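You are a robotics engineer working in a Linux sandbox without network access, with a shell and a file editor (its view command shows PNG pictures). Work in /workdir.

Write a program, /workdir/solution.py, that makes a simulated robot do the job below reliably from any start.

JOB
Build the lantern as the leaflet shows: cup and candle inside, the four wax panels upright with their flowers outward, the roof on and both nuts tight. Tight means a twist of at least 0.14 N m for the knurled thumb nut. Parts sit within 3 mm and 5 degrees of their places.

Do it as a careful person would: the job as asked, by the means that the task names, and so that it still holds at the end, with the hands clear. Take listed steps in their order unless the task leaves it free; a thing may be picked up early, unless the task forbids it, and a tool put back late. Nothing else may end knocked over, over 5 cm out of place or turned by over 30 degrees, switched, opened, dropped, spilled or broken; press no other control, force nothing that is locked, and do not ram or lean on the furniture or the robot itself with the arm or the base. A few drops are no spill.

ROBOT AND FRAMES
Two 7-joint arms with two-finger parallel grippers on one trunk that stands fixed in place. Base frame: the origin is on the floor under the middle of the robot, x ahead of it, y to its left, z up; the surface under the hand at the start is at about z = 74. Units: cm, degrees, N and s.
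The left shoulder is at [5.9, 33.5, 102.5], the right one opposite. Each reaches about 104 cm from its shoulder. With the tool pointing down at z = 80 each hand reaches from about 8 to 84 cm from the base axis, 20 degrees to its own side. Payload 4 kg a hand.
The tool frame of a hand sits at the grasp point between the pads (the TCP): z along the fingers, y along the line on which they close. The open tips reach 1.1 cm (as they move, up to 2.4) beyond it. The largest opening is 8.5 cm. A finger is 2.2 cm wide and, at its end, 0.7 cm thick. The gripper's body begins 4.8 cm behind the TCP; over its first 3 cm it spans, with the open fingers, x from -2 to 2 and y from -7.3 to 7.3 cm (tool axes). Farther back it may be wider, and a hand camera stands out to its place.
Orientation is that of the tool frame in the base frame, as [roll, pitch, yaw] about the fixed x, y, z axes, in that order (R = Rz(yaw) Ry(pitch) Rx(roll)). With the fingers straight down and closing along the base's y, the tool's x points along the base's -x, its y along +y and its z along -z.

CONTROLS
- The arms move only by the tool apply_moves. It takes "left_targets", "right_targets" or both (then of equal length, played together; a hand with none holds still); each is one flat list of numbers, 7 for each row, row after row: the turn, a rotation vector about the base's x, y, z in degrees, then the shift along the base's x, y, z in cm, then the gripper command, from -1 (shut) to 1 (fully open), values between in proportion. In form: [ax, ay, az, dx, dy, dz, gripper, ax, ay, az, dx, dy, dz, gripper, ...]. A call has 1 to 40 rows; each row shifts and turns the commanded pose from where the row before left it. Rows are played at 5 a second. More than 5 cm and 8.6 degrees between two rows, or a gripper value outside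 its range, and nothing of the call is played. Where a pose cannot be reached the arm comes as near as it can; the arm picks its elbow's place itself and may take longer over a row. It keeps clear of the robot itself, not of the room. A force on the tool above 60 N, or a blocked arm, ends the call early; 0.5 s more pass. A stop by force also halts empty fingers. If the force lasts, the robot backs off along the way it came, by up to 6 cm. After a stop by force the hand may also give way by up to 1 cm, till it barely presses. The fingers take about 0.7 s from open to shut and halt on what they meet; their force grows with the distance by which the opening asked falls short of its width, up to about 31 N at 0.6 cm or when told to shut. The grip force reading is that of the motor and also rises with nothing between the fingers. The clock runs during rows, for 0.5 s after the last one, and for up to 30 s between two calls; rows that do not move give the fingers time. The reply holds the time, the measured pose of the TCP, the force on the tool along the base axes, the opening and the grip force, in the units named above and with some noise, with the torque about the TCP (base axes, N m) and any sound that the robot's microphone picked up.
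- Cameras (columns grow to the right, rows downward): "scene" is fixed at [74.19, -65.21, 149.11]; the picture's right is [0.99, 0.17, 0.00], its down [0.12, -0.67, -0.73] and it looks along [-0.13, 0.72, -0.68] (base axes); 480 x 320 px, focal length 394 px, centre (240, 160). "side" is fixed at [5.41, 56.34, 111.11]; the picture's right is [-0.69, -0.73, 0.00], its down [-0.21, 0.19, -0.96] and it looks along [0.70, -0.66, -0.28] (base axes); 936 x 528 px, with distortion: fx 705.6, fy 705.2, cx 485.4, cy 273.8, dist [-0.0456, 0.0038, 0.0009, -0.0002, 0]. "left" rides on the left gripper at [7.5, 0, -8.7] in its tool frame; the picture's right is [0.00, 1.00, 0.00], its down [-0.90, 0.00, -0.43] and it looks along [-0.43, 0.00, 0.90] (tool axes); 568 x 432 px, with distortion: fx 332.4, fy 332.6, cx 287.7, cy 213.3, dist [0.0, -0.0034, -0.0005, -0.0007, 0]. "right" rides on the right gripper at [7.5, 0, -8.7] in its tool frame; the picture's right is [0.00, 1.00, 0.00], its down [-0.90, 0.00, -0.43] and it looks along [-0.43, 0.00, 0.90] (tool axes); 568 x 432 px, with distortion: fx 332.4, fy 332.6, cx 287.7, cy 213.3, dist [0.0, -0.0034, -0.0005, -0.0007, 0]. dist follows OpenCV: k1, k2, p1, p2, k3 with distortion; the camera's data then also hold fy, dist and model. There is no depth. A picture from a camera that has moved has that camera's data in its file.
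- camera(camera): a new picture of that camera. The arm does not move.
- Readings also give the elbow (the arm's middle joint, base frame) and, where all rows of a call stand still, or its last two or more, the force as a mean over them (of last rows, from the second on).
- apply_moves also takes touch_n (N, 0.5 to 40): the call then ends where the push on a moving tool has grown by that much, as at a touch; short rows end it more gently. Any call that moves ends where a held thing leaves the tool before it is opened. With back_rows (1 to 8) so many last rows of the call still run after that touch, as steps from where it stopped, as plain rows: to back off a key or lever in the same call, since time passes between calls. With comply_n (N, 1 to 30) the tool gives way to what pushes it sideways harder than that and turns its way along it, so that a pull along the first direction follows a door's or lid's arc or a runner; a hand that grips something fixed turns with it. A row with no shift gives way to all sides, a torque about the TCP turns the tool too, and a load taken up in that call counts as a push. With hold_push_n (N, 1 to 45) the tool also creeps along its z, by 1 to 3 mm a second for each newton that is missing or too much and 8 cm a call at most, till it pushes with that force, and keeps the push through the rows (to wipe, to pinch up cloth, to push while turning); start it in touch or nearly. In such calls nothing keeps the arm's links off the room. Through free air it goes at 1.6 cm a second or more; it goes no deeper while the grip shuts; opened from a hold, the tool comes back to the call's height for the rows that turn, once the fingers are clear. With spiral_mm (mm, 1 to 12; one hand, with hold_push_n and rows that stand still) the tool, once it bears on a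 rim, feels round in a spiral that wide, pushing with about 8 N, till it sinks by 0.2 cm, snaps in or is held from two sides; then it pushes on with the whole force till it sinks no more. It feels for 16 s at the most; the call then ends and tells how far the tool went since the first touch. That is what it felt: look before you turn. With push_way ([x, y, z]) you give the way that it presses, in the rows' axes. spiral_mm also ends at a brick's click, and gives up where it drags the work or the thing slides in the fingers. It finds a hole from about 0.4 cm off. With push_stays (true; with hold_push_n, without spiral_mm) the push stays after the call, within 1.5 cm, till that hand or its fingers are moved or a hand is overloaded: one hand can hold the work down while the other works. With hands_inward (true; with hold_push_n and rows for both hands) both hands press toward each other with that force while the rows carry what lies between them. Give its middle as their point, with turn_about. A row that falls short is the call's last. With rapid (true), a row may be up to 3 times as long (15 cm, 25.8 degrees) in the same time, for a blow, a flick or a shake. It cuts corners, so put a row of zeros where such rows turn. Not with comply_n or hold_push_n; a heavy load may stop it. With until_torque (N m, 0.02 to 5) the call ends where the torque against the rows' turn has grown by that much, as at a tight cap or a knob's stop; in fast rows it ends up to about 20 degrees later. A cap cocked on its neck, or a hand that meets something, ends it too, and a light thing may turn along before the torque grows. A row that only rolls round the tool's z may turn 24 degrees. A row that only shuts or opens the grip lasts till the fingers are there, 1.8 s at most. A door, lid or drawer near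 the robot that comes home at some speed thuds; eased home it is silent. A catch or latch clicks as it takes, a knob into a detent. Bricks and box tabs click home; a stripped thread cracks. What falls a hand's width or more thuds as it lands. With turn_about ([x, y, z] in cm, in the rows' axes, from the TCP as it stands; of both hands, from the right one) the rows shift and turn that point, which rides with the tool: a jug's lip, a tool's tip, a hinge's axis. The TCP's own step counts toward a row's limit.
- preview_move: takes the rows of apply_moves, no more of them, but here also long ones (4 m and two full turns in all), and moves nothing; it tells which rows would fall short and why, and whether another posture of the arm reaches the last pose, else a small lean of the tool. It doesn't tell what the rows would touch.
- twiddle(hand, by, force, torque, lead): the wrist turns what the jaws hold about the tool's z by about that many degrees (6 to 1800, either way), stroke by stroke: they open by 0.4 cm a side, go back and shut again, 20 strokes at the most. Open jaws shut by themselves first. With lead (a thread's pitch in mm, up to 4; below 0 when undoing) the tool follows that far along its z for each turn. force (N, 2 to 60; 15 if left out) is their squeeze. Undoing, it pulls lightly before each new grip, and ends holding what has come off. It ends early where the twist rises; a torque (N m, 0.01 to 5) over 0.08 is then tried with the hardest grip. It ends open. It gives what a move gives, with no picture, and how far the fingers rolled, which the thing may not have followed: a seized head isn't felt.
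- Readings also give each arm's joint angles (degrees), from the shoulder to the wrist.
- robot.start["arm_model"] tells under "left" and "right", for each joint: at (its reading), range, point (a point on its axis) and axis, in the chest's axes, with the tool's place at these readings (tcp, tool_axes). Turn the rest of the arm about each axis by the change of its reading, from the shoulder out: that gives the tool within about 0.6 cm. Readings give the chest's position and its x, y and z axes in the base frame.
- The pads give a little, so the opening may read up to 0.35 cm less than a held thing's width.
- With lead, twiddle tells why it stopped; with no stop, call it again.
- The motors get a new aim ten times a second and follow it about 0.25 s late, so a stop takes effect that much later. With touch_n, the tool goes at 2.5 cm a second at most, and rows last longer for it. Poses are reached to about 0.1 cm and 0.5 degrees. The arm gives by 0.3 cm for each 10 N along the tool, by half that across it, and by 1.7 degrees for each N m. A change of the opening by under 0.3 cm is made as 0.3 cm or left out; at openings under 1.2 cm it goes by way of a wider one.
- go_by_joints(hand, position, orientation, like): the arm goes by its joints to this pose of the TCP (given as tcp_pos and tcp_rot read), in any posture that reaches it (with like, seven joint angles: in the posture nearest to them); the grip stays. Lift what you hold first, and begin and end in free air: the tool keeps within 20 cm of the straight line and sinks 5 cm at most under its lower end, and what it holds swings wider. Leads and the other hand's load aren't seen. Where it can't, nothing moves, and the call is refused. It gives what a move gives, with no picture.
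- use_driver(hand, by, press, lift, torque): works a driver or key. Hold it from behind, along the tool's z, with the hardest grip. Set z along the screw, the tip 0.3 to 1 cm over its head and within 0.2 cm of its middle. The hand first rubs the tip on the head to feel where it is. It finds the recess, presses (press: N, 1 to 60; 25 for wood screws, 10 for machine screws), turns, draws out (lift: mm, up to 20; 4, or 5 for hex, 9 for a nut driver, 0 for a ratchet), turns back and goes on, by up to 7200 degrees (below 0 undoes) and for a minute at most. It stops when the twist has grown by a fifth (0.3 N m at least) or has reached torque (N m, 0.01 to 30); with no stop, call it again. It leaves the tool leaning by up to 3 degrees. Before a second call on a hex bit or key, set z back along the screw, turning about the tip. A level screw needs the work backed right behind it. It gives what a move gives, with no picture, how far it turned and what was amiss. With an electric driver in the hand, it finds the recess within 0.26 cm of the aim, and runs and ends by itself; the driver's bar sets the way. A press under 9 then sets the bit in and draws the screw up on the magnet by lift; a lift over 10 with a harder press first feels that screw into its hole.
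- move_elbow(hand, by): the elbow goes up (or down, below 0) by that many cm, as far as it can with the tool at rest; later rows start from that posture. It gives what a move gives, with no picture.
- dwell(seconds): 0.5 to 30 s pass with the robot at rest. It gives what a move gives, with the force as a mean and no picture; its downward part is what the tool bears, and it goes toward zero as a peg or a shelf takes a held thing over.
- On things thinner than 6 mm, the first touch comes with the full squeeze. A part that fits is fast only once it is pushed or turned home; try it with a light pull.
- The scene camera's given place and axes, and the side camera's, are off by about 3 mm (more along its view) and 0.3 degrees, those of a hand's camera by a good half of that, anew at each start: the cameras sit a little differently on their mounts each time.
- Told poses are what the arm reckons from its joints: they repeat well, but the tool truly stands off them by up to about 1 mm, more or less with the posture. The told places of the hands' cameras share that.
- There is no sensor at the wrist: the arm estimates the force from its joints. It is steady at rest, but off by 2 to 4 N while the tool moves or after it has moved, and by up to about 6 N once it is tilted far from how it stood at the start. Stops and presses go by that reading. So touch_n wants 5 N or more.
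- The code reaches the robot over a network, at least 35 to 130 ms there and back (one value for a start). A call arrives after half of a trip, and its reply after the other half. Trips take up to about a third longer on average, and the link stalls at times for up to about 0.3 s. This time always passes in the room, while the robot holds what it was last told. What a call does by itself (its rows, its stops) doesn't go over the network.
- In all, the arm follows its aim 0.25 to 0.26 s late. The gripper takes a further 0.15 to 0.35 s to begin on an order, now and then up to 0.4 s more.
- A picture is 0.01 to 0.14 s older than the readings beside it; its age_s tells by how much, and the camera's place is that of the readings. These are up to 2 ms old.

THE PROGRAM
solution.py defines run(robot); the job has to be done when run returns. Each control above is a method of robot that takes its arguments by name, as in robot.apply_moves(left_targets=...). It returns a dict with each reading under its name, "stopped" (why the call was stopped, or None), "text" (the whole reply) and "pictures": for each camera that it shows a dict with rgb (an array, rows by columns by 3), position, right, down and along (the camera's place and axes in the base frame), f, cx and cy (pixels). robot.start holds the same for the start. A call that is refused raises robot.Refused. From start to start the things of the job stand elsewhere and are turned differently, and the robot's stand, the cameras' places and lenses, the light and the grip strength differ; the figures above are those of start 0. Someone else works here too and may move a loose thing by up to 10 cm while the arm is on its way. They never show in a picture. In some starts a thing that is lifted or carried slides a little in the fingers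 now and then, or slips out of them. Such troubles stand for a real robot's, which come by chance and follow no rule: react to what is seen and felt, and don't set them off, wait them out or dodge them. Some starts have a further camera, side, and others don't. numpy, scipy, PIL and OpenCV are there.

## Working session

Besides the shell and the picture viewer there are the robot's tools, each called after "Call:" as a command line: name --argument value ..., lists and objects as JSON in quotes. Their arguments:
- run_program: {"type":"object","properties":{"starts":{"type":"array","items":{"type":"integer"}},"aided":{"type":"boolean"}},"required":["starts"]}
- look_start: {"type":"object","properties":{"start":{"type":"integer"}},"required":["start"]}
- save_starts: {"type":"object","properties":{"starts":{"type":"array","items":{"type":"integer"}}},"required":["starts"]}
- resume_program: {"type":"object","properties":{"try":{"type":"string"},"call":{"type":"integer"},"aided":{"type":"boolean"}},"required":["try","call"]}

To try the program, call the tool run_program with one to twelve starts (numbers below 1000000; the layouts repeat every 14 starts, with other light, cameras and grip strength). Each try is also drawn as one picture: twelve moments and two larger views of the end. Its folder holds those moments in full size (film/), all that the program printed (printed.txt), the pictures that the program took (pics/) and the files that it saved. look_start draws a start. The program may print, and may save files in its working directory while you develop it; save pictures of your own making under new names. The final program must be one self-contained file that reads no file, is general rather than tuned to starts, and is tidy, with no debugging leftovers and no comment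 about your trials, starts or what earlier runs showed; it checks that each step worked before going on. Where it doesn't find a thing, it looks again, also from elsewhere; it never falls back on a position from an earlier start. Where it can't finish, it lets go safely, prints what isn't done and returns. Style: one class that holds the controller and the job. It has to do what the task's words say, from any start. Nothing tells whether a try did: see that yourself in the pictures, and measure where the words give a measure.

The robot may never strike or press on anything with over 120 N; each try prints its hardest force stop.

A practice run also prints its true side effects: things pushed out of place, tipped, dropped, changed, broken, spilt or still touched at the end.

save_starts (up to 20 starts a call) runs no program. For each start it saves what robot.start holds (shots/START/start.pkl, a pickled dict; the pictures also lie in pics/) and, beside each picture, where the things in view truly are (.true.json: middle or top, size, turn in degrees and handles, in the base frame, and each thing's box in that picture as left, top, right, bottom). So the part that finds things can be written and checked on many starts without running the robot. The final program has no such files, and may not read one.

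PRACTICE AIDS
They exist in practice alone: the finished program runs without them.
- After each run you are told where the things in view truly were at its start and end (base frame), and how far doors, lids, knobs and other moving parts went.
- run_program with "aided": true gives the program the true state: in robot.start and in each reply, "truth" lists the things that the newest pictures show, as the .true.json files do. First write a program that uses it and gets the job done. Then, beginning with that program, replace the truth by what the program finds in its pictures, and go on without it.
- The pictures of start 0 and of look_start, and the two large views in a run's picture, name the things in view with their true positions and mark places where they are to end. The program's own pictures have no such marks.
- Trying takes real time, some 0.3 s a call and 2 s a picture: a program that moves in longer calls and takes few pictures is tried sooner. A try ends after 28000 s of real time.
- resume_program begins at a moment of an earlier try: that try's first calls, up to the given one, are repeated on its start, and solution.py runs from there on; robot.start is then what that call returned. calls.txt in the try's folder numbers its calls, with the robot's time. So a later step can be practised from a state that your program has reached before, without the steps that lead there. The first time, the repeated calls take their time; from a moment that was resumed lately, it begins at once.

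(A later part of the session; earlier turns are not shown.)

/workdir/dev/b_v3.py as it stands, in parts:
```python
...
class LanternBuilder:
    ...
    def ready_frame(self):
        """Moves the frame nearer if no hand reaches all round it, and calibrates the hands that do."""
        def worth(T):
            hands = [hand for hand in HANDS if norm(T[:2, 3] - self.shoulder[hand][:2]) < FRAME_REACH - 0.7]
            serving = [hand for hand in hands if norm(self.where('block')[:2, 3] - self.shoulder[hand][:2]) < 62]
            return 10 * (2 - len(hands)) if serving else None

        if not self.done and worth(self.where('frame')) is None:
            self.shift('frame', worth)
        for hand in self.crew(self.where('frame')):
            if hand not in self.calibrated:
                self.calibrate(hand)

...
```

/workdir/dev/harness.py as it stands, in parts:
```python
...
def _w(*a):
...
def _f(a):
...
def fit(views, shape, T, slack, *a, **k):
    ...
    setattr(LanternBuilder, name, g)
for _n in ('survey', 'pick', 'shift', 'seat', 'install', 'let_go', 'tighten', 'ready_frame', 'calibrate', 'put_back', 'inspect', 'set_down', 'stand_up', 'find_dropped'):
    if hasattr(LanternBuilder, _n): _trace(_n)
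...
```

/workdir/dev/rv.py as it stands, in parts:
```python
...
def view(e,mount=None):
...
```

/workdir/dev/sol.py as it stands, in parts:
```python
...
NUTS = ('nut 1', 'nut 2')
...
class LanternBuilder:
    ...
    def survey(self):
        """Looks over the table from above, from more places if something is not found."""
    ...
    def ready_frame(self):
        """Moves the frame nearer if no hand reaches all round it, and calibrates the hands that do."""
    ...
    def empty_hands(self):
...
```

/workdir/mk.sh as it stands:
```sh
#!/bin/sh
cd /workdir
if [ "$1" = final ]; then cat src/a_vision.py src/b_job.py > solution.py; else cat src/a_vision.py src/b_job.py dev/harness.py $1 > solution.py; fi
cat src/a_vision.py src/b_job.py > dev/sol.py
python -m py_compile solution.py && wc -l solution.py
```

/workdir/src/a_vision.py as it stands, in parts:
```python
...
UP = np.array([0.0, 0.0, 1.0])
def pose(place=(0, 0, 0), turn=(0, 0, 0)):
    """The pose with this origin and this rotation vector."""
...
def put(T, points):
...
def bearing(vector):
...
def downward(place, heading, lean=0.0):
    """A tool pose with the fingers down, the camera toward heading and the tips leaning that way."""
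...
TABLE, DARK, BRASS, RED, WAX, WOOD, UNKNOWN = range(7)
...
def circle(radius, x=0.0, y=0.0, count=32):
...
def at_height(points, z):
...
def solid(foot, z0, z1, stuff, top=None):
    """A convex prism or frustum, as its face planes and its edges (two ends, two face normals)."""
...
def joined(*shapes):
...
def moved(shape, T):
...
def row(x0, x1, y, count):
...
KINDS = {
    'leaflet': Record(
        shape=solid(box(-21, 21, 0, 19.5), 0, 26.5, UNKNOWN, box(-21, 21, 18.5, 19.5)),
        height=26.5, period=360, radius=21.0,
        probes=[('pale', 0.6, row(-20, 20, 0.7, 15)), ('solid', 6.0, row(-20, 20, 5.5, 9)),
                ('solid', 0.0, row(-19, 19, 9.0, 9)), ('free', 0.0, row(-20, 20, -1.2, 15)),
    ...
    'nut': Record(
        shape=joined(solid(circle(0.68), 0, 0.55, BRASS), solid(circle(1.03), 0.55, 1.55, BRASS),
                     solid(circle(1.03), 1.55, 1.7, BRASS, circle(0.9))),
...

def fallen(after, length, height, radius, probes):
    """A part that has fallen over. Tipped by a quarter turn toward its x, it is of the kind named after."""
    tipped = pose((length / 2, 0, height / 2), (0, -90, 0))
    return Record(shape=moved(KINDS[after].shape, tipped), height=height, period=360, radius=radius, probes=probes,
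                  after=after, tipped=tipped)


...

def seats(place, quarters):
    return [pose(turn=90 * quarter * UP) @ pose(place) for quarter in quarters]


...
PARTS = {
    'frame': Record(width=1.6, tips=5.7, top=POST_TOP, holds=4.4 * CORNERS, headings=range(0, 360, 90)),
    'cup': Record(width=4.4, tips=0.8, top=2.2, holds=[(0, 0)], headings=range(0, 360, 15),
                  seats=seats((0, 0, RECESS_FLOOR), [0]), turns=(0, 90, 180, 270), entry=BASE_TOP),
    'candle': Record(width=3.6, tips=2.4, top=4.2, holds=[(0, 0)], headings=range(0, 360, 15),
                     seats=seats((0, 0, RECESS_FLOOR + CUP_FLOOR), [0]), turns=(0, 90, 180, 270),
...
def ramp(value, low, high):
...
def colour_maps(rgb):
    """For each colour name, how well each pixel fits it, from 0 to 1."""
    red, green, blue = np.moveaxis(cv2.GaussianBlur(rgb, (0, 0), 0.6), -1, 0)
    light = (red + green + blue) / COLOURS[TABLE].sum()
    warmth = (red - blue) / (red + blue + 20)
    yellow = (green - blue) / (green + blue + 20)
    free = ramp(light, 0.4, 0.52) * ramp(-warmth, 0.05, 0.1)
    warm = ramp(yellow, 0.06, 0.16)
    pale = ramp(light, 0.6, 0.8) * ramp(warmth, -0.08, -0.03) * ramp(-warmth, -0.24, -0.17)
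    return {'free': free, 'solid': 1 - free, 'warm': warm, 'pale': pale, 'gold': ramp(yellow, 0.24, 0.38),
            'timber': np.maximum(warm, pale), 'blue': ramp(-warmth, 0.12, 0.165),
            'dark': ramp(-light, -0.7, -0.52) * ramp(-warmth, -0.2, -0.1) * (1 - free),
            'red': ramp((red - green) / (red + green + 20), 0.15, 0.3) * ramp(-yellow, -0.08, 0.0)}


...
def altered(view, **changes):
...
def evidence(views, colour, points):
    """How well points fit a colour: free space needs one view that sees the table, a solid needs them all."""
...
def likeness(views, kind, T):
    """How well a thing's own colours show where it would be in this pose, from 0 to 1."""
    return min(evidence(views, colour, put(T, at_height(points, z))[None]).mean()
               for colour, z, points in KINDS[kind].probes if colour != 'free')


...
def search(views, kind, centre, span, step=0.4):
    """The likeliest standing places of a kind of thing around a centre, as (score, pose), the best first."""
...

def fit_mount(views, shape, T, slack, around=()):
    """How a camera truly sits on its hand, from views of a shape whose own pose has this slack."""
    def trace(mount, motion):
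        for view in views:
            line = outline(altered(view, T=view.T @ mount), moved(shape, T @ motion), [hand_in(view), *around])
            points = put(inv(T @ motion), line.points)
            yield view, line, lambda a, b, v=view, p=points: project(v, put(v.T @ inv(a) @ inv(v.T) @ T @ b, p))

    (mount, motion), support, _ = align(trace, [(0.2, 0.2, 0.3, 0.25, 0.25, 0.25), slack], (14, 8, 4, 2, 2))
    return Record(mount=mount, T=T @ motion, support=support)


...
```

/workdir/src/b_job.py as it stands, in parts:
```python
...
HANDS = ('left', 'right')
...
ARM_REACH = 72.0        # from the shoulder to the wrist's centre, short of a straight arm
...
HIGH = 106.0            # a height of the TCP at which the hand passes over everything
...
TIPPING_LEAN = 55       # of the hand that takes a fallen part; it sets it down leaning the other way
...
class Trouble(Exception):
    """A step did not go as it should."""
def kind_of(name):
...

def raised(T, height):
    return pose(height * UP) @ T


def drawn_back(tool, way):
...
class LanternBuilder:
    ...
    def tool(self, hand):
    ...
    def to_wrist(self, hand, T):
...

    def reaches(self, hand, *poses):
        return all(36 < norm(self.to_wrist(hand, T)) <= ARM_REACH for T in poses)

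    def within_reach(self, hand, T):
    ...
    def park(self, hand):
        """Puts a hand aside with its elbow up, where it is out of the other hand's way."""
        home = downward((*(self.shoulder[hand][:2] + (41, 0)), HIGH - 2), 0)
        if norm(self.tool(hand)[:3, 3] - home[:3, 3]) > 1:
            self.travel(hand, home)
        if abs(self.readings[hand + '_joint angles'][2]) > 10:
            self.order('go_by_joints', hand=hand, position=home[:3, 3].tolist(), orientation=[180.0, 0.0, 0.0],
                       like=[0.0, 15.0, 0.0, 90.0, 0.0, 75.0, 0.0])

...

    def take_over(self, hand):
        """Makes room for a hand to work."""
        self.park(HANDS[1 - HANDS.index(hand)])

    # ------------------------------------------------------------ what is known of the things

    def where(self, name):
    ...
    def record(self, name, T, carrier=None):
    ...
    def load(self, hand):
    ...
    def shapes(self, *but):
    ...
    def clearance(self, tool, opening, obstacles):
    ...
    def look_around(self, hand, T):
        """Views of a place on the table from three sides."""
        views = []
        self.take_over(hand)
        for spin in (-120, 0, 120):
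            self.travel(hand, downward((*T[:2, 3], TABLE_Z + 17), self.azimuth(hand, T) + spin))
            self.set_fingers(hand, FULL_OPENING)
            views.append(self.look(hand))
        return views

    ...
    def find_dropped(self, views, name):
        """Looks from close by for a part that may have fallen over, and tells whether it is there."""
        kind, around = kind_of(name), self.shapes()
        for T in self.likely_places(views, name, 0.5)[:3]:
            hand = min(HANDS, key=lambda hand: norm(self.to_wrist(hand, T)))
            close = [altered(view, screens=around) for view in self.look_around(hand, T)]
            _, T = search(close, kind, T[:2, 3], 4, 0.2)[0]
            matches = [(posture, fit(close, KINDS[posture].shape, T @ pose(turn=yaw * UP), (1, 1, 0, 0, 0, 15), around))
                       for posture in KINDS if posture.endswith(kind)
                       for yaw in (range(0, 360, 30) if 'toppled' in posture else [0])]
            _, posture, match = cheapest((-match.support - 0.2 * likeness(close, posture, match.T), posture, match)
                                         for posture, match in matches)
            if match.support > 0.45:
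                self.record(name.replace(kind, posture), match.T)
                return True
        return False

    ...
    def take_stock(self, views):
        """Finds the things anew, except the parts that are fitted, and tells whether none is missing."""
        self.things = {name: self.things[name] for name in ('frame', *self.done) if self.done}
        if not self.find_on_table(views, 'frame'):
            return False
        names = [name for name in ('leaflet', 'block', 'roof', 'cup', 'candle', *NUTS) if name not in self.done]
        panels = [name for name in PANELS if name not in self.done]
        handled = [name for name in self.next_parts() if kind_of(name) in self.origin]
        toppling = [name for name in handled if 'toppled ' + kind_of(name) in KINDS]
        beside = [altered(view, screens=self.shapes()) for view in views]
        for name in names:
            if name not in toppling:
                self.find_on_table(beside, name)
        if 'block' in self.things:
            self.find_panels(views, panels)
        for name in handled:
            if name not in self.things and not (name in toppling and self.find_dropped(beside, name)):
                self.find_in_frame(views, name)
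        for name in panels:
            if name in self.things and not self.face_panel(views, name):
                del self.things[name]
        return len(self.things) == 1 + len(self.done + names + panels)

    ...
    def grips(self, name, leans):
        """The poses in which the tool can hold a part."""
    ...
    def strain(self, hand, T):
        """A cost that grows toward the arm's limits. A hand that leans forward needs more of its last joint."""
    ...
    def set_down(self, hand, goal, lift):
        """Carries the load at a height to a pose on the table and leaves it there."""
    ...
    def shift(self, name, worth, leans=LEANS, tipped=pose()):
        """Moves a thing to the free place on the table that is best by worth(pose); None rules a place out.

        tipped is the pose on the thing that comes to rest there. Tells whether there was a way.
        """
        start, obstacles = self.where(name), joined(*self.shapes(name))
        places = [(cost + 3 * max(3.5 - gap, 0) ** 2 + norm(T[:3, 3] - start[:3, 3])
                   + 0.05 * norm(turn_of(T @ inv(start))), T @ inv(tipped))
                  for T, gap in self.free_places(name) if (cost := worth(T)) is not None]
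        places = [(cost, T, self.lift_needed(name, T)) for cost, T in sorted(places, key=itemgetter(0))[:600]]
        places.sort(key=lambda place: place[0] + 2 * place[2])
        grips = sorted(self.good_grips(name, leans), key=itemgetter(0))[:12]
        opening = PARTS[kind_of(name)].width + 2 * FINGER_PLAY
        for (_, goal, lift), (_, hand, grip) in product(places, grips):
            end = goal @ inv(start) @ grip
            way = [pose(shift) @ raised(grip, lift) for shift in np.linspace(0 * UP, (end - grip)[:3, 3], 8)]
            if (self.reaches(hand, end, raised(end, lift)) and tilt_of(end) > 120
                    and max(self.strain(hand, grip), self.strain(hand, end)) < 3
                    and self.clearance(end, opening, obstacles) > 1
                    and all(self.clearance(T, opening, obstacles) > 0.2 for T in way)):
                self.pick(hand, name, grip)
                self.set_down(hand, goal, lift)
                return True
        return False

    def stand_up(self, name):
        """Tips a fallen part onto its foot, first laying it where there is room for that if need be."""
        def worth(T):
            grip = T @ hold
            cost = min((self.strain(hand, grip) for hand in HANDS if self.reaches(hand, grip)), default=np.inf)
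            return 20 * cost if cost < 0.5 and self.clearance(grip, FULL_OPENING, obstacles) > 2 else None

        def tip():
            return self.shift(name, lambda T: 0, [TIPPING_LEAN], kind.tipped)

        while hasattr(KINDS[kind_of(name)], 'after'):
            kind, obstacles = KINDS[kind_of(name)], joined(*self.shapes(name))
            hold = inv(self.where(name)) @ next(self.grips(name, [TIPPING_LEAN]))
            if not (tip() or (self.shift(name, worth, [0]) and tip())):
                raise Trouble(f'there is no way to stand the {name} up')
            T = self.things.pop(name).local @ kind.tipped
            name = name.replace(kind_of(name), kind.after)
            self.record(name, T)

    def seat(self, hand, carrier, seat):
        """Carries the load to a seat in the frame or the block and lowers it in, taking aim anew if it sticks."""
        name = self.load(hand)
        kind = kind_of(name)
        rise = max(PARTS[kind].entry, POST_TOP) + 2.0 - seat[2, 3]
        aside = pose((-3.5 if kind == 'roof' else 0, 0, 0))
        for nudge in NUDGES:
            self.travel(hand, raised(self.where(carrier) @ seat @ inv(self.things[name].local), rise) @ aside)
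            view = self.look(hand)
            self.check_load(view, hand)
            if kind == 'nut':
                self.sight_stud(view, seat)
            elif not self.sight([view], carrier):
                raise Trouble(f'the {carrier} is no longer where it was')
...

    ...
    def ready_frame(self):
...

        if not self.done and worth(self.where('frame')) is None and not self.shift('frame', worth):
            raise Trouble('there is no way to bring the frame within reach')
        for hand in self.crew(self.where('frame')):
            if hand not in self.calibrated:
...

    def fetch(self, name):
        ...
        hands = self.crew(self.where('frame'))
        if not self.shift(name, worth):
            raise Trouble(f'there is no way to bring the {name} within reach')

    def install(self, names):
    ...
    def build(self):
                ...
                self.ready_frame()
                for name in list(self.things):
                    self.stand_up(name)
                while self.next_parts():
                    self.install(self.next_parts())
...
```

View /tmp/a.png

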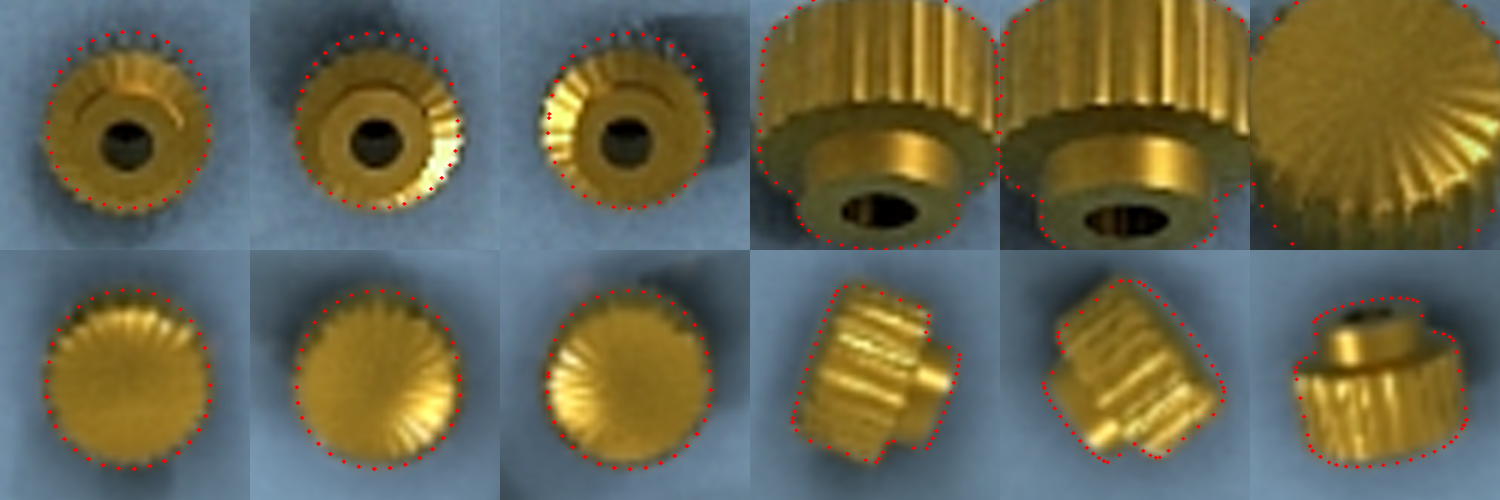

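```bash
cd /workdir && python - <<'E'
a=open('src/a_vision.py').read(); b=open('src/b_job.py').read()
def rep(s,old,new):
    assert s.count(old)==1,(s.count(old),old)
    return s.replace(old,new)
i=a.index('def fallen('); j=a.index('def seats(')
a=a[:i]+'''def fallen(kind, length, height, radius, probes=()):
    """What a kind is like before it is tipped by a quarter turn toward x, which brings the pose tipped upright."""
    tipped = pose((length / 2, 0, height / 2), (0, -90, 0))
    return Record(shape=moved(KINDS[kind].shape, tipped), height=height, period=360, radius=radius, probes=probes,
                  tipped=tipped)


# A part that has fallen over counts as a kind of its own. The probes are the candle's wick and the nut's bore.
KINDS['toppled candle'] = fallen('candle', 4.2, 3.6, 3.0, [('timber', 1.8, row(-3.1, -2.5, 0, 4))])
KINDS['toppled nut'] = fallen('nut', 1.7, 2.06, 1.3)
KINDS['upturned nut'] = fallen('toppled nut', 2.06, 1.7, 1.05, [('dark', 1.7, circle(0.1, count=4))])
FALLEN = {'candle': ('toppled candle',), 'nut': ('toppled nut', 'upturned nut')}


'''+a[j:]
a=rep(a,"solid(circle(0.68), 0, 0.55, BRASS)","solid(circle(0.62), 0, 0.55, BRASS)")
a=rep(a,'''    return min(evidence(views, colour, put(T, at_height(points, z))[None]).mean()
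               for colour, z, points in KINDS[kind].probes if colour != 'free')''','''    return min((evidence(views, colour, put(T, at_height(points, z))[None]).mean()
                for colour, z, points in KINDS[kind].probes if colour != 'free'), default=0.0)''')
a=rep(a,'''def fit_mount(views''','''def fit_posture(views, kind, T, around):
    """Whether a part near this pose stands or how it has fallen, as its kind and its fit."""
    ranked = []
    for posture in (kind, *FALLEN[kind]):
        for yaw in range(0, KINDS[posture].period or 1, 30):
            match = fit(views, KINDS[posture].shape, T @ pose(turn=yaw * UP), (1, 1, 0, 0, 0, 15), around)
            mark = likeness(views, posture, match.T) if posture != kind else 0
            ranked.append((match.support + max(mark - 0.3, 0), posture, match))
    return max(ranked, key=itemgetter(0))[1:]


def fit_mount(views''')
open('src/a_vision.py','w').write(a)

i=b.index("            _, T = search(close"); j=b.index("            if match.support > 0.45:")
b=b[:i]+'''            posture, match = fit_posture(close, kind, search(close, kind, T[:2, 3], 4, 0.2)[0][1], around)
'''+b[j:]
b=rep(b,"            if match.support > 0.45:\n                self.record(name.replace","            if match.support > 0.4:\n                self.record(name.replace")
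b=rep(b,"if 'toppled ' + kind_of(name) in KINDS]","if kind_of(name) in FALLEN]")
i=b.index('    def stand_up'); j=b.index('    def seat(')
b=b[:i]+'''    def tip(self, name):
        """Tips a fallen part by a quarter turn toward standing, first laying it where there is room for that."""
        def worth(T):
            grip = T @ hold
            handy = [hand for hand in HANDS if self.reaches(hand, grip) and self.strain(hand, grip) < 1
                     and norm(self.to_wrist(hand, grip)) > 43]
            roomy = handy and all(self.clearance(drawn_back(grip, way), 5.5, obstacles) > 1.5 for way in (0, 6))
            return 0 if roomy else None

        obstacles = joined(*self.shapes(name))
        hold = inv(self.where(name)) @ next(self.grips(name, [TIPPING_LEAN]))
        if worth(self.where(name)) is None:
            self.shift(name, worth)
        self.shift(name, lambda T: 0, [TIPPING_LEAN], KINDS[kind_of(name)].tipped)

'''+b[j:]
b=rep(b,'''        tipped is the pose on the thing that comes to rest there. Tells whether there was a way.
''','''        tipped is the pose on the thing that comes to rest there.
''')
b=rep(b,'''                self.set_down(hand, goal, lift)
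                return True
        return False
''','''                self.set_down(hand, goal, lift)
                return
        raise Trouble(f'there is no way to put the {name} where it is needed')
''')
b=rep(b,'''        if not self.done and worth(self.where('frame')) is None and not self.shift('frame', worth):
            raise Trouble('there is no way to bring the frame within reach')
''','''        if not self.done and worth(self.where('frame')) is None:
            self.shift('frame', worth)
''')
b=rep(b,'''        if not self.shift(name, worth):
            raise Trouble(f'there is no way to bring the {name} within reach')
''','''        self.shift(name, worth)
''')
b=rep(b,'''                for name in list(self.things):
                    self.stand_up(name)
''','''                if lying := [name for name in self.things if kind_of(name) in sum(FALLEN.values(), ())]:
                    self.tip(lying[0])
                    continue
''')
b=rep(b,'''    def reaches(self, hand, *poses):
        return all(36 < norm(self.to_wrist(hand, T)) <= ARM_REACH for T in poses)
''','''    def home(self, hand):
        """Where a hand waits."""
        return downward((*(self.shoulder[hand][:2] + (41, 0)), HIGH - 2), 0)

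    def reaches(self, hand, *poses):
        """Whether a hand gets to these poses while the other one waits."""
        waiting = self.home(other_hand(hand))[:2, 3]
        return all(36 < norm(self.to_wrist(hand, T)) <= ARM_REACH and norm(T[:2, 3] - waiting) > 20 for T in poses)
''')
b=rep(b,'''        home = downward((*(self.shoulder[hand][:2] + (41, 0)), HIGH - 2), 0)
        if norm''','''        home = self.home(hand)
        if norm''')
b=rep(b,'''    def take_over(self, hand):
        """Makes room for a hand to work."""
        self.park(HANDS[1 - HANDS.index(hand)])

''','')
b=b.replace("self.take_over(hand)","self.park(other_hand(hand))")
b=rep(b,'''def raised(T, height):''','''def other_hand(hand):
    return HANDS[1 - HANDS.index(hand)]


def raised(T, height):''')
open('src/b_job.py','w').write(b)
E
sed -i "s/'stand_up', 'find_dropped'/'tip', 'find_dropped'/" dev/harness.py
cat >> dev/harness.py <<'E'
_fp0 = fit_posture
def fit_posture(*a):
    global fit
    f = fit; fit = _fit0
    try: r = _fp0(*a)
    finally: fit = f
    _w(f'      POSTURE {r[0]} sup {r[1].support:.2f} {_f(r[1].T)}'); return r
E
./mk.sh && cd dev && cat > t_post2.py <<'E'
from rv import *
import re
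for run in sys.argv[1:]:
  for d in sorted(glob.glob(f'/workdir/runs/{run}*')):
    V=load(d.split('/')[-1]); L=open(d+'/log.txt').read(); seen=set()
    for m in re.finditer(r'> find_dropped \d+ recs (\w+).*?VIEW (\d+)',L,re.S):
        kind=m.group(1); a=int(m.group(2)); e=V[a]; around=[s for s in shapes(e)]
        close=[altered(view(x),screens=around) for x in V[a:a+3]]
        c=np.mean([tool(x)[:2,3] for x in V[a:a+3]],0)
        tr=min([t for t in e['truth'] if kind in t['name'] and 'cup' not in t['name']],key=lambda t:norm(np.array(t['centre'][:2])-c))
        key=(tuple(tr['centre']),tr.get('tilt'))
        if key in seen: continue
        seen.add(key)
        sc,T=search(close,kind,tr['centre'][:2],4,0.2)[0]
        p,mt=fit_posture(close,kind,T,around)
        print(d[-10:],a,tr['centre'],tr.get('tilt'),'->',p,round(mt.support,2),mt.T[:2,3],round(bearing(mt.T[:3,0])),'score',round(sc,2),'mark',round(likeness(close,'upturned nut' if kind=='nut' else 'toppled candle',mt.T),2))
E
python t_post2.py 016 017
```

```text
1479 solution.py
016_start2 18 [65.1, 5.2, 74.8] 0 -> nut 0.84 [65.172  5.292] -4 score 1.02 mark 0.0
016_start2 21 [61.7, 28.4, 75.0] 90 -> toppled nut 0.76 [61.637 28.449] 125 score 1.0 mark 0.0
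017_start2 16 [65.1, 5.2, 74.8] 0 -> nut 0.82 [65.19   5.278] 1 score 1.02 mark 0.0
017_start2 19 [61.0, 33.0, 74.8] 0 -> nut 0.83 [60.978 33.07 ] 2 score 1.02 mark 0.0
017_start2 43 [61.0, 32.9, 74.8] 0 -> nut 0.81 [61.023 32.933] 5 score 1.02 mark 0.0
017_start2 82 [63.1, -15.1, 76.7] 0 -> candle 0.91 [ 63.056 -15.   ] 2 score 1.01 mark 0.08
017_start2 90 [59.1, -9.0, 76.7] 0 -> candle 0.89 [59.034 -8.939] 1 score 0.99 mark 0.08
017_start2 99 [63.1, -14.1, 76.7] 0 -> candle 0.96 [ 63.032 -14.018] 1 score 1.01 mark 0.1
017_start5 16 [57.7, -21.9, 74.8] 0 -> nut 0.85 [ 57.735 -21.945] 0 score 1.02 mark 0.0
017_start5 19 [36.7, -2.3, 75.1] 90 -> toppled nut 0.82 [36.703 -2.301] -107 score 1.01 mark 0.0
017_start5 28 [57.8, -22.0, 74.8] 0 -> nut 0.85 [ 57.819 -21.951] -1 score 1.02 mark 0.0
017_start7 24 [70.8, -4.2, 75.0] 90 -> toppled nut 0.92 [70.821 -4.152] 80 score 0.98 mark 0.0
017_start7 50 [92.3, 4.7, 74.8] 0 -> nut 0.92 [92.244  4.712] 1 score 0.93 mark 0.0
017_start7 53 [75.1, -22.9, 74.8] 180 -> upturned nut 0.55 [ 75.062 -22.948] 152 score 0.94 mark 0.45
017_start7 94 [56.1, 6.5, 76.7] 0 -> candle 0.91 [56.08   6.487] -1 score 0.98 mark 0.08
```

```bash
cd /workdir && python - <<'E'
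a=open('src/a_vision.py').read()
def rep(s,old,new):
    assert s.count(old)==1,(s.count(old),old)
    return s.replace(old,new)
a=rep(a,'''    warm = ramp(yellow, 0.06, 0.16)
''','''    warm, gold, dim = ramp(yellow, 0.06, 0.16), ramp(yellow, 0.24, 0.38), ramp(-light, -0.7, -0.52)
''')
a=rep(a,'''    return {'free': free, 'solid': 1 - free, 'warm': warm, 'pale': pale, 'gold': ramp(yellow, 0.24, 0.38),
            'timber': np.maximum(warm, pale), 'blue': ramp(-warmth, 0.12, 0.165),
            'dark': ramp(-light, -0.7, -0.52) * ramp(-warmth, -0.2, -0.1) * (1 - free),
''','''    return {'free': free, 'solid': 1 - free, 'warm': warm, 'pale': pale, 'gold': gold, 'drab': dim * (1 - gold),
            'timber': np.maximum(warm, pale), 'blue': ramp(-warmth, 0.12, 0.165),
            'dark': dim * ramp(-warmth, -0.2, -0.1) * (1 - free),
''')
a=rep(a,"[('dark', 1.7, circle(0.1, count=4))]","[('drab', 1.7, circle(0.1, count=4))]")
open('src/a_vision.py','w').write(a)
e='''

def _knock(b, name, part):
    """dev: tips a part the wrong way, to make a fallen one"""
    k = kind_of(name); K = KINDS[k]
    length = {'nut': 2.06, 'candle': 3.6, 'toppled nut': 1.7}[k]; height = {'nut': 1.7, 'candle': 4.2, 'toppled nut': 2.06}[k]
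    T0 = b.things.pop(name).local
    T = T0 @ pose(turn=180 * UP) if K.period else pose(T0[:3, 3], _RNG.uniform(-180, 180) * UP)
    KINDS['fake'] = Record(shape=moved(K.shape, pose(turn=(180 if K.period else 0) * UP)), height=K.height, period=360, radius=K.radius, probes=K.probes,
                           tipped=pose((length / 2, 0, height / 2), (0, -90, 0)))
    PARTS['fake'] = part
    b.record('fake', T)
    b.tip('fake')


def _build(self):
    global _RNG
    _RNG = np.random.default_rng(int(self.readings['left_tcp_pos'][0] * 100))
    self.survey(); self.ready_frame()
    want = [list(NUTS)]; self.next_parts = lambda: want[0]; self.origin['nut'] = self.origin['candle'] = None
    def step(label, f):
        for _ in range(3):
            try: f(); break
            except Trouble as t:
                print(label, 'trouble', t); self.empty_hands(); self.survey()
        self.survey(); print(label, [n for n in self.things if kind_of(want[0][0]) in n])
    def up():
        for n in list(self.things):
            if 'ed ' in n: self.tip(n)
    def over():
        name = next((n for n in self.things if 'toppled' in n), None)
        if name: _knock(self, name, PARTS['toppled nut'])
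    step('lay', lambda: _knock(self, min((n for n in NUTS if n in self.things), key=lambda n: self.where(n)[0, 3]), Record(width=2.08, tips=0.45, top=1.3, holds=[(0, 0)], headings=(0, 180))))
    step('over', over); step('up', up); step('up', up)
    want[0] = ['candle']
    step('lay', lambda: _knock(self, 'candle', Record(width=3.6, tips=1.2, top=3.0, holds=[(0, 0)], headings=(0, 180))))
    step('up', up)
LanternBuilder.build = _build
'''
open('dev/exp_tip.py','w').write(e)
E
./mk.sh dev/exp_tip.py && cd dev && python t_post2.py 017_start7
```

```text
1517 solution.py
017_start7 24 [70.8, -4.2, 75.0] 90 -> toppled nut 0.92 [70.821 -4.152] 80 score 0.98 mark 0.0
017_start7 50 [92.3, 4.7, 74.8] 0 -> nut 0.92 [92.244  4.712] 1 score 0.93 mark 0.0
017_start7 53 [75.1, -22.9, 74.8] 180 -> upturned nut 0.55 [ 75.059 -22.951] 91 score 0.94 mark 1.0
017_start7 94 [56.1, 6.5, 76.7] 0 -> candle 0.91 [56.08   6.487] -1 score 0.98 mark 0.08
```

Call:
run_program --starts '[2,19,8,11]' --aided true

```text
start 2: the program ran to its end; ended at 1099 s after 474 calls; force stops 0; side effects: none; picture: runs/018_start2/film.png
truly, at the start (base frame, cm): lantern frame middle [56.0, 0.9, 79.0], turned 135.0 degrees; candle cup middle [62.3, 18.0, 75.1], turned 93.0 degrees; votive candle middle [54.0, -15.1, 76.7], turned 150.0 degrees; flower wax panel middle [39.8, 2.4, 78.2], turned -39.0 degrees; flower wax panel middle [42.8, 6.2, 78.2], turned -39.0 degrees; flower wax panel middle [45.8, 9.9, 78.2], turned -39.0 degrees; flower wax panel middle [48.8, 13.7, 78.2], turned -39.0 degrees; lantern roof middle [70.8, -4.2, 76.3], turned -139.0 degrees; knurled thumb nut middle [59.5, 26.9, 74.8], turned 136.0 degrees; knurled thumb nut middle [65.1, 5.2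, 74.8], turned 59.0 degrees; slotted panel block middle [44.3, 8.0, 75.0], turned -39.0 degrees
truly, at the end (base frame, cm): 
lay trouble stopped in row 18 (left hand): the arm was blocked (hand on something outside); the commanded pose is now the measured one
lay ['nut 1', 'toppled nut 2']
over ['nut 1', 'upturned nut 2']
up trouble the upturned nut 2 is no longer where it was
up trouble the upturned nut 2 is no longer where it was
up trouble the upturned nut 2 is no longer where it was
up ['nut 1', 'upturned nut 2']
up trouble the upturned nut 2 is no longer where it was
up trouble there is no way to put the upturned nut 2 where it is needed
up trouble there is no way to put the upturned nut 2 where it is needed
up ['nut 1', 'upturned nut 2']
lay ['toppled candle']
up ['candle']

start 19: the program ran to its end; ended at 1016 s after 448 calls; force stops 0; side effects: none; picture: runs/018_start19/film.png
truly, at the start (base frame, cm): lantern frame middle [58.8, -5.4, 79.0], turned 166.0 degrees; candle cup middle [74.8, -13.4, 75.1], turned -21.0 degrees; votive candle middle [81.3, -10.0, 76.7], turned 125.0 degrees; flower wax panel middle [42.1, 5.1, 78.2], turned -62.0 degrees; flower wax panel middle [46.4, 7.4, 78.2], turned -62.0 degrees; flower wax panel middle [50.6, 9.6, 78.2], turned -62.0 degrees; flower wax panel middle [54.9, 11.8, 78.2], turned -62.0 degrees; lantern roof middle [70.9, -33.4, 76.3], turned -38.0 degrees; knurled thumb nut middle [57.7, -21.9, 74.8], turned 84.0 degrees; knurled thumb nut middle [36.5, -2.3, 74.8], turned 171.0 degrees; slotted panel block middle [48.5, 8.5, 75.0], turned -62.0 degrees
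truly, at the end (base frame, cm): lantern frame middle [58.8, -5.4, 79.0], turned 166.0 degrees; candle cup middle [74.8, -13.4, 75.1], turned -21.0 degrees; votive candle middle [81.3, -10.0, 76.7], turned 125.0 degrees; flower wax panel middle [42.1, 5.1, 78.2], turned -62.0 degrees; flower wax panel middle [46.4, 7.4, 78.2], turned -62.0 degrees; flower wax panel middle [50.6, 9.6, 78.2], turned -62.0 degrees; flower wax panel middle [54.9, 11.8, 78.2], turned -62.0 degrees; lantern roof middle [70.9, -33.4, 76.3], turned -38.0 degrees; knurled thumb nut middle [65.4, -22.1, 74.8], turned -63.0 degrees; knurled thumb nut middle [66.0, 32.7, 74.8], turned 126.0 degrees; lantern leaflet middle [86.4, 10.6, 87.3], turned -42.0 degrees; slotted panel block middle [48.5, 8.5, 75.0], turned -62.0 degrees
lay trouble the fake is no longer where it was
lay trouble stopped in row 23 (left hand): the arm was blocked (hand on something outside); the commanded pose is now the measured one
lay ['nut 1', 'toppled nut 2']
over ['nut 1', 'upturned nut 2']
up trouble there is no way to put the upturned nut 2 where it is needed
up trouble the upturned nut 2 is no longer where it was
up trouble the upturned nut 2 is no longer where it was
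up ['nut 1', 'upturned nut 2']
up trouble the upturned nut 2 is no longer where it was
up trouble there is no way to put the upturned nut 1 where it is needed
up trouble the upturned nut 1 is no longer where it was
up ['upturned nut 1', 'nut 2']
lay trouble there is no way to put the fake where it is needed
  File "solution.py", line 864, in look_around
    self.travel(hand, downward((*T[:2, 3], TABLE_Z + 17), self.azimuth(hand, T) + spin))
    ~~~~~~~~~~~^^^^^^^^^^^^^^^^^^^^^^^^^^^^^^^^^^^^^^^^^^^^^^^^^^^^^^^^^^^^^^^^^^^^^^^^^
  File "solution.py", line 777, in travel
    raise Trouble(f'the {hand} hand did not get where it was sent')
<run_path>.Trouble: the right hand did not get where it was sent

start 8: the program ran to its end; ended at 79 s after 38 calls; force stops 0; side effects: none; picture: runs/018_start8/film.png
truly, at the start (base frame, cm): lantern frame middle [66.2, 1.8, 79.0], turned 83.0 degrees; candle cup middle [41.9, 6.2, 75.1], turned 57.0 degrees; votive candle middle [72.1, -22.9, 76.7], turned -30.0 degrees; flower wax panel middle [45.3, 15.9, 78.2], turned -43.0 degrees; flower wax panel middle [48.5, 19.4, 78.2], turned -43.0 degrees; flower wax panel middle [51.8, 22.9, 78.2], turned -43.0 degrees; flower wax panel middle [55.1, 26.4, 78.2], turned -43.0 degrees; lantern roof middle [84.1, -4.1, 76.3], turned -153.0 degrees; knurled thumb nut middle [71.8, 13.6, 74.8], turned -114.0 degrees; knurled thumb nut middle [60.6, 12.0, 74.8], turned 73.0 degrees; slotted panel block middle [50.2, 21.2, 75.0], turned -43.0 degrees; lantern leaflet middle [88.8, 24.3, 87.3], turned -48.0 degrees
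truly, at the end (base frame, cm): lantern frame middle [65.4, 2.1, 79.0], turned 87.0 degrees; candle cup middle [41.9, 6.2, 75.1], turned 57.0 degrees; votive candle middle [72.1, -22.9, 76.7], turned -30.0 degrees; flower wax panel middle [45.3, 15.9, 78.2], turned -43.0 degrees; flower wax panel middle [48.5, 19.4, 78.2], turned -43.0 degrees; flower wax panel middle [51.8, 22.9, 78.2], turned -43.0 degrees; flower wax panel middle [55.1, 26.4, 78.2], turned -43.0 degrees; lantern roof middle [84.1, -4.1, 76.3], turned -153.0 degrees; knurled thumb nut middle [71.8, 13.6, 74.8], turned -114.0 degrees; knurled thumb nut middle [60.6, 12.0, 74.8], turned 73.0 degrees; slotted panel block middle [50.2, 21.2, 75.0], turned -43.0 degrees; lantern leaflet middle [88.8, 24.3, 87.3], turned -48.0 degrees
 3.5, swing)
    ~~~~~~~~~^^^^^^^^^^^^^^^^^^^^^^^^^^^^^^^^^^^^^^^^^^^^^^^^^^^^^^^^^^^^^^^^^^^^^^^^^^^^^^
              + self.rows(hand, over, goal, 2.5) + self.still(hand))
              ^^^^^^^^^^^^^^^^^^^^^^^^^^^^^^^^^^^^^^^^^^^^^^^^^^^^^^
  File "solution.py", line 744, in play
    raise Trouble(f'the {name} slipped out of the fingers')
<run_path>.Trouble: the frame slipped out of the fingers

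start 11: the program ran to its end; ended at 789 s after 327 calls; force stops 0; side effects: none; picture: runs/018_start11/film.png
truly, at the start (base frame, cm): lantern frame middle [67.7, 5.3, 79.0], turned -129.0 degrees; candle cup middle [80.1, -8.3, 75.1], turned 64.0 degrees; votive candle middle [57.6, -13.8, 76.7], turned 85.0 degrees; flower wax panel middle [40.2, -1.7, 78.2], turned -36.0 degrees; flower wax panel middle [43.0, 2.2, 78.2], turned -36.0 degrees; flower wax panel middle [45.9, 6.0, 78.2], turned -36.0 degrees; flower wax panel middle [48.7, 9.9, 78.2], turned -36.0 degrees; lantern roof middle [72.3, -28.7, 76.3], turned -138.0 degrees; knurled thumb nut middle [56.6, -6.3, 74.8], turned 98.0 degrees; knurled thumb nut middle [69.2, -8.1, 74.8], turned -153.0 degrees; slotted panel block middle [44.5, 4.1, 75.0], turned -36.0 degrees; lantern leaflet middle [77.1, 25.7, 87.3], turned -51.0 degrees
truly, at the end (base frame, cm): lantern frame middle [62.8, 8.1, 79.0], turned -101.0 degrees; candle cup middle [80.1, -8.3, 75.1], turned 64.0 degrees; votive candle middle [58.1, -15.9, 76.7], turned -83.0 degrees; flower wax panel middle [40.2, -1.7, 78.2], turned -36.0 degrees; flower wax panel middle [43.0, 2.2, 78.2], turned -36.0 degrees; flower wax panel middle [45.9, 6.0, 78.2], turned -36.0 degrees; flower wax panel middle [48.7, 9.9, 78.2], turned -36.0 degrees; lantern roof middle [72.3, -28.7, 76.3], turned -138.0 degrees; knurled thumb nut middle [71.0, -2.9, 74.8], turned 55.0 degrees; knurled thumb nut middle [69.2, -8.1, 74.8], turned -153.0 degrees; slotted panel block middle [44.5, 4.1, 75.0], turned -36.0 degrees; lantern leaflet middle [77.1, 25.7, 87.3], turned -51.0 degrees
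lay ['nut 1', 'toppled nut 2']
over trouble there is no way to put the fake where it is needed
over trouble there is no way to put the fake where it is needed
over trouble there is no way to put the fake where it is needed
over ['nut 1', 'toppled nut 2']
up ['nut 1', 'nut 2']
up ['nut 1', 'nut 2']
lay ['toppled candle']
up ['candle']
```

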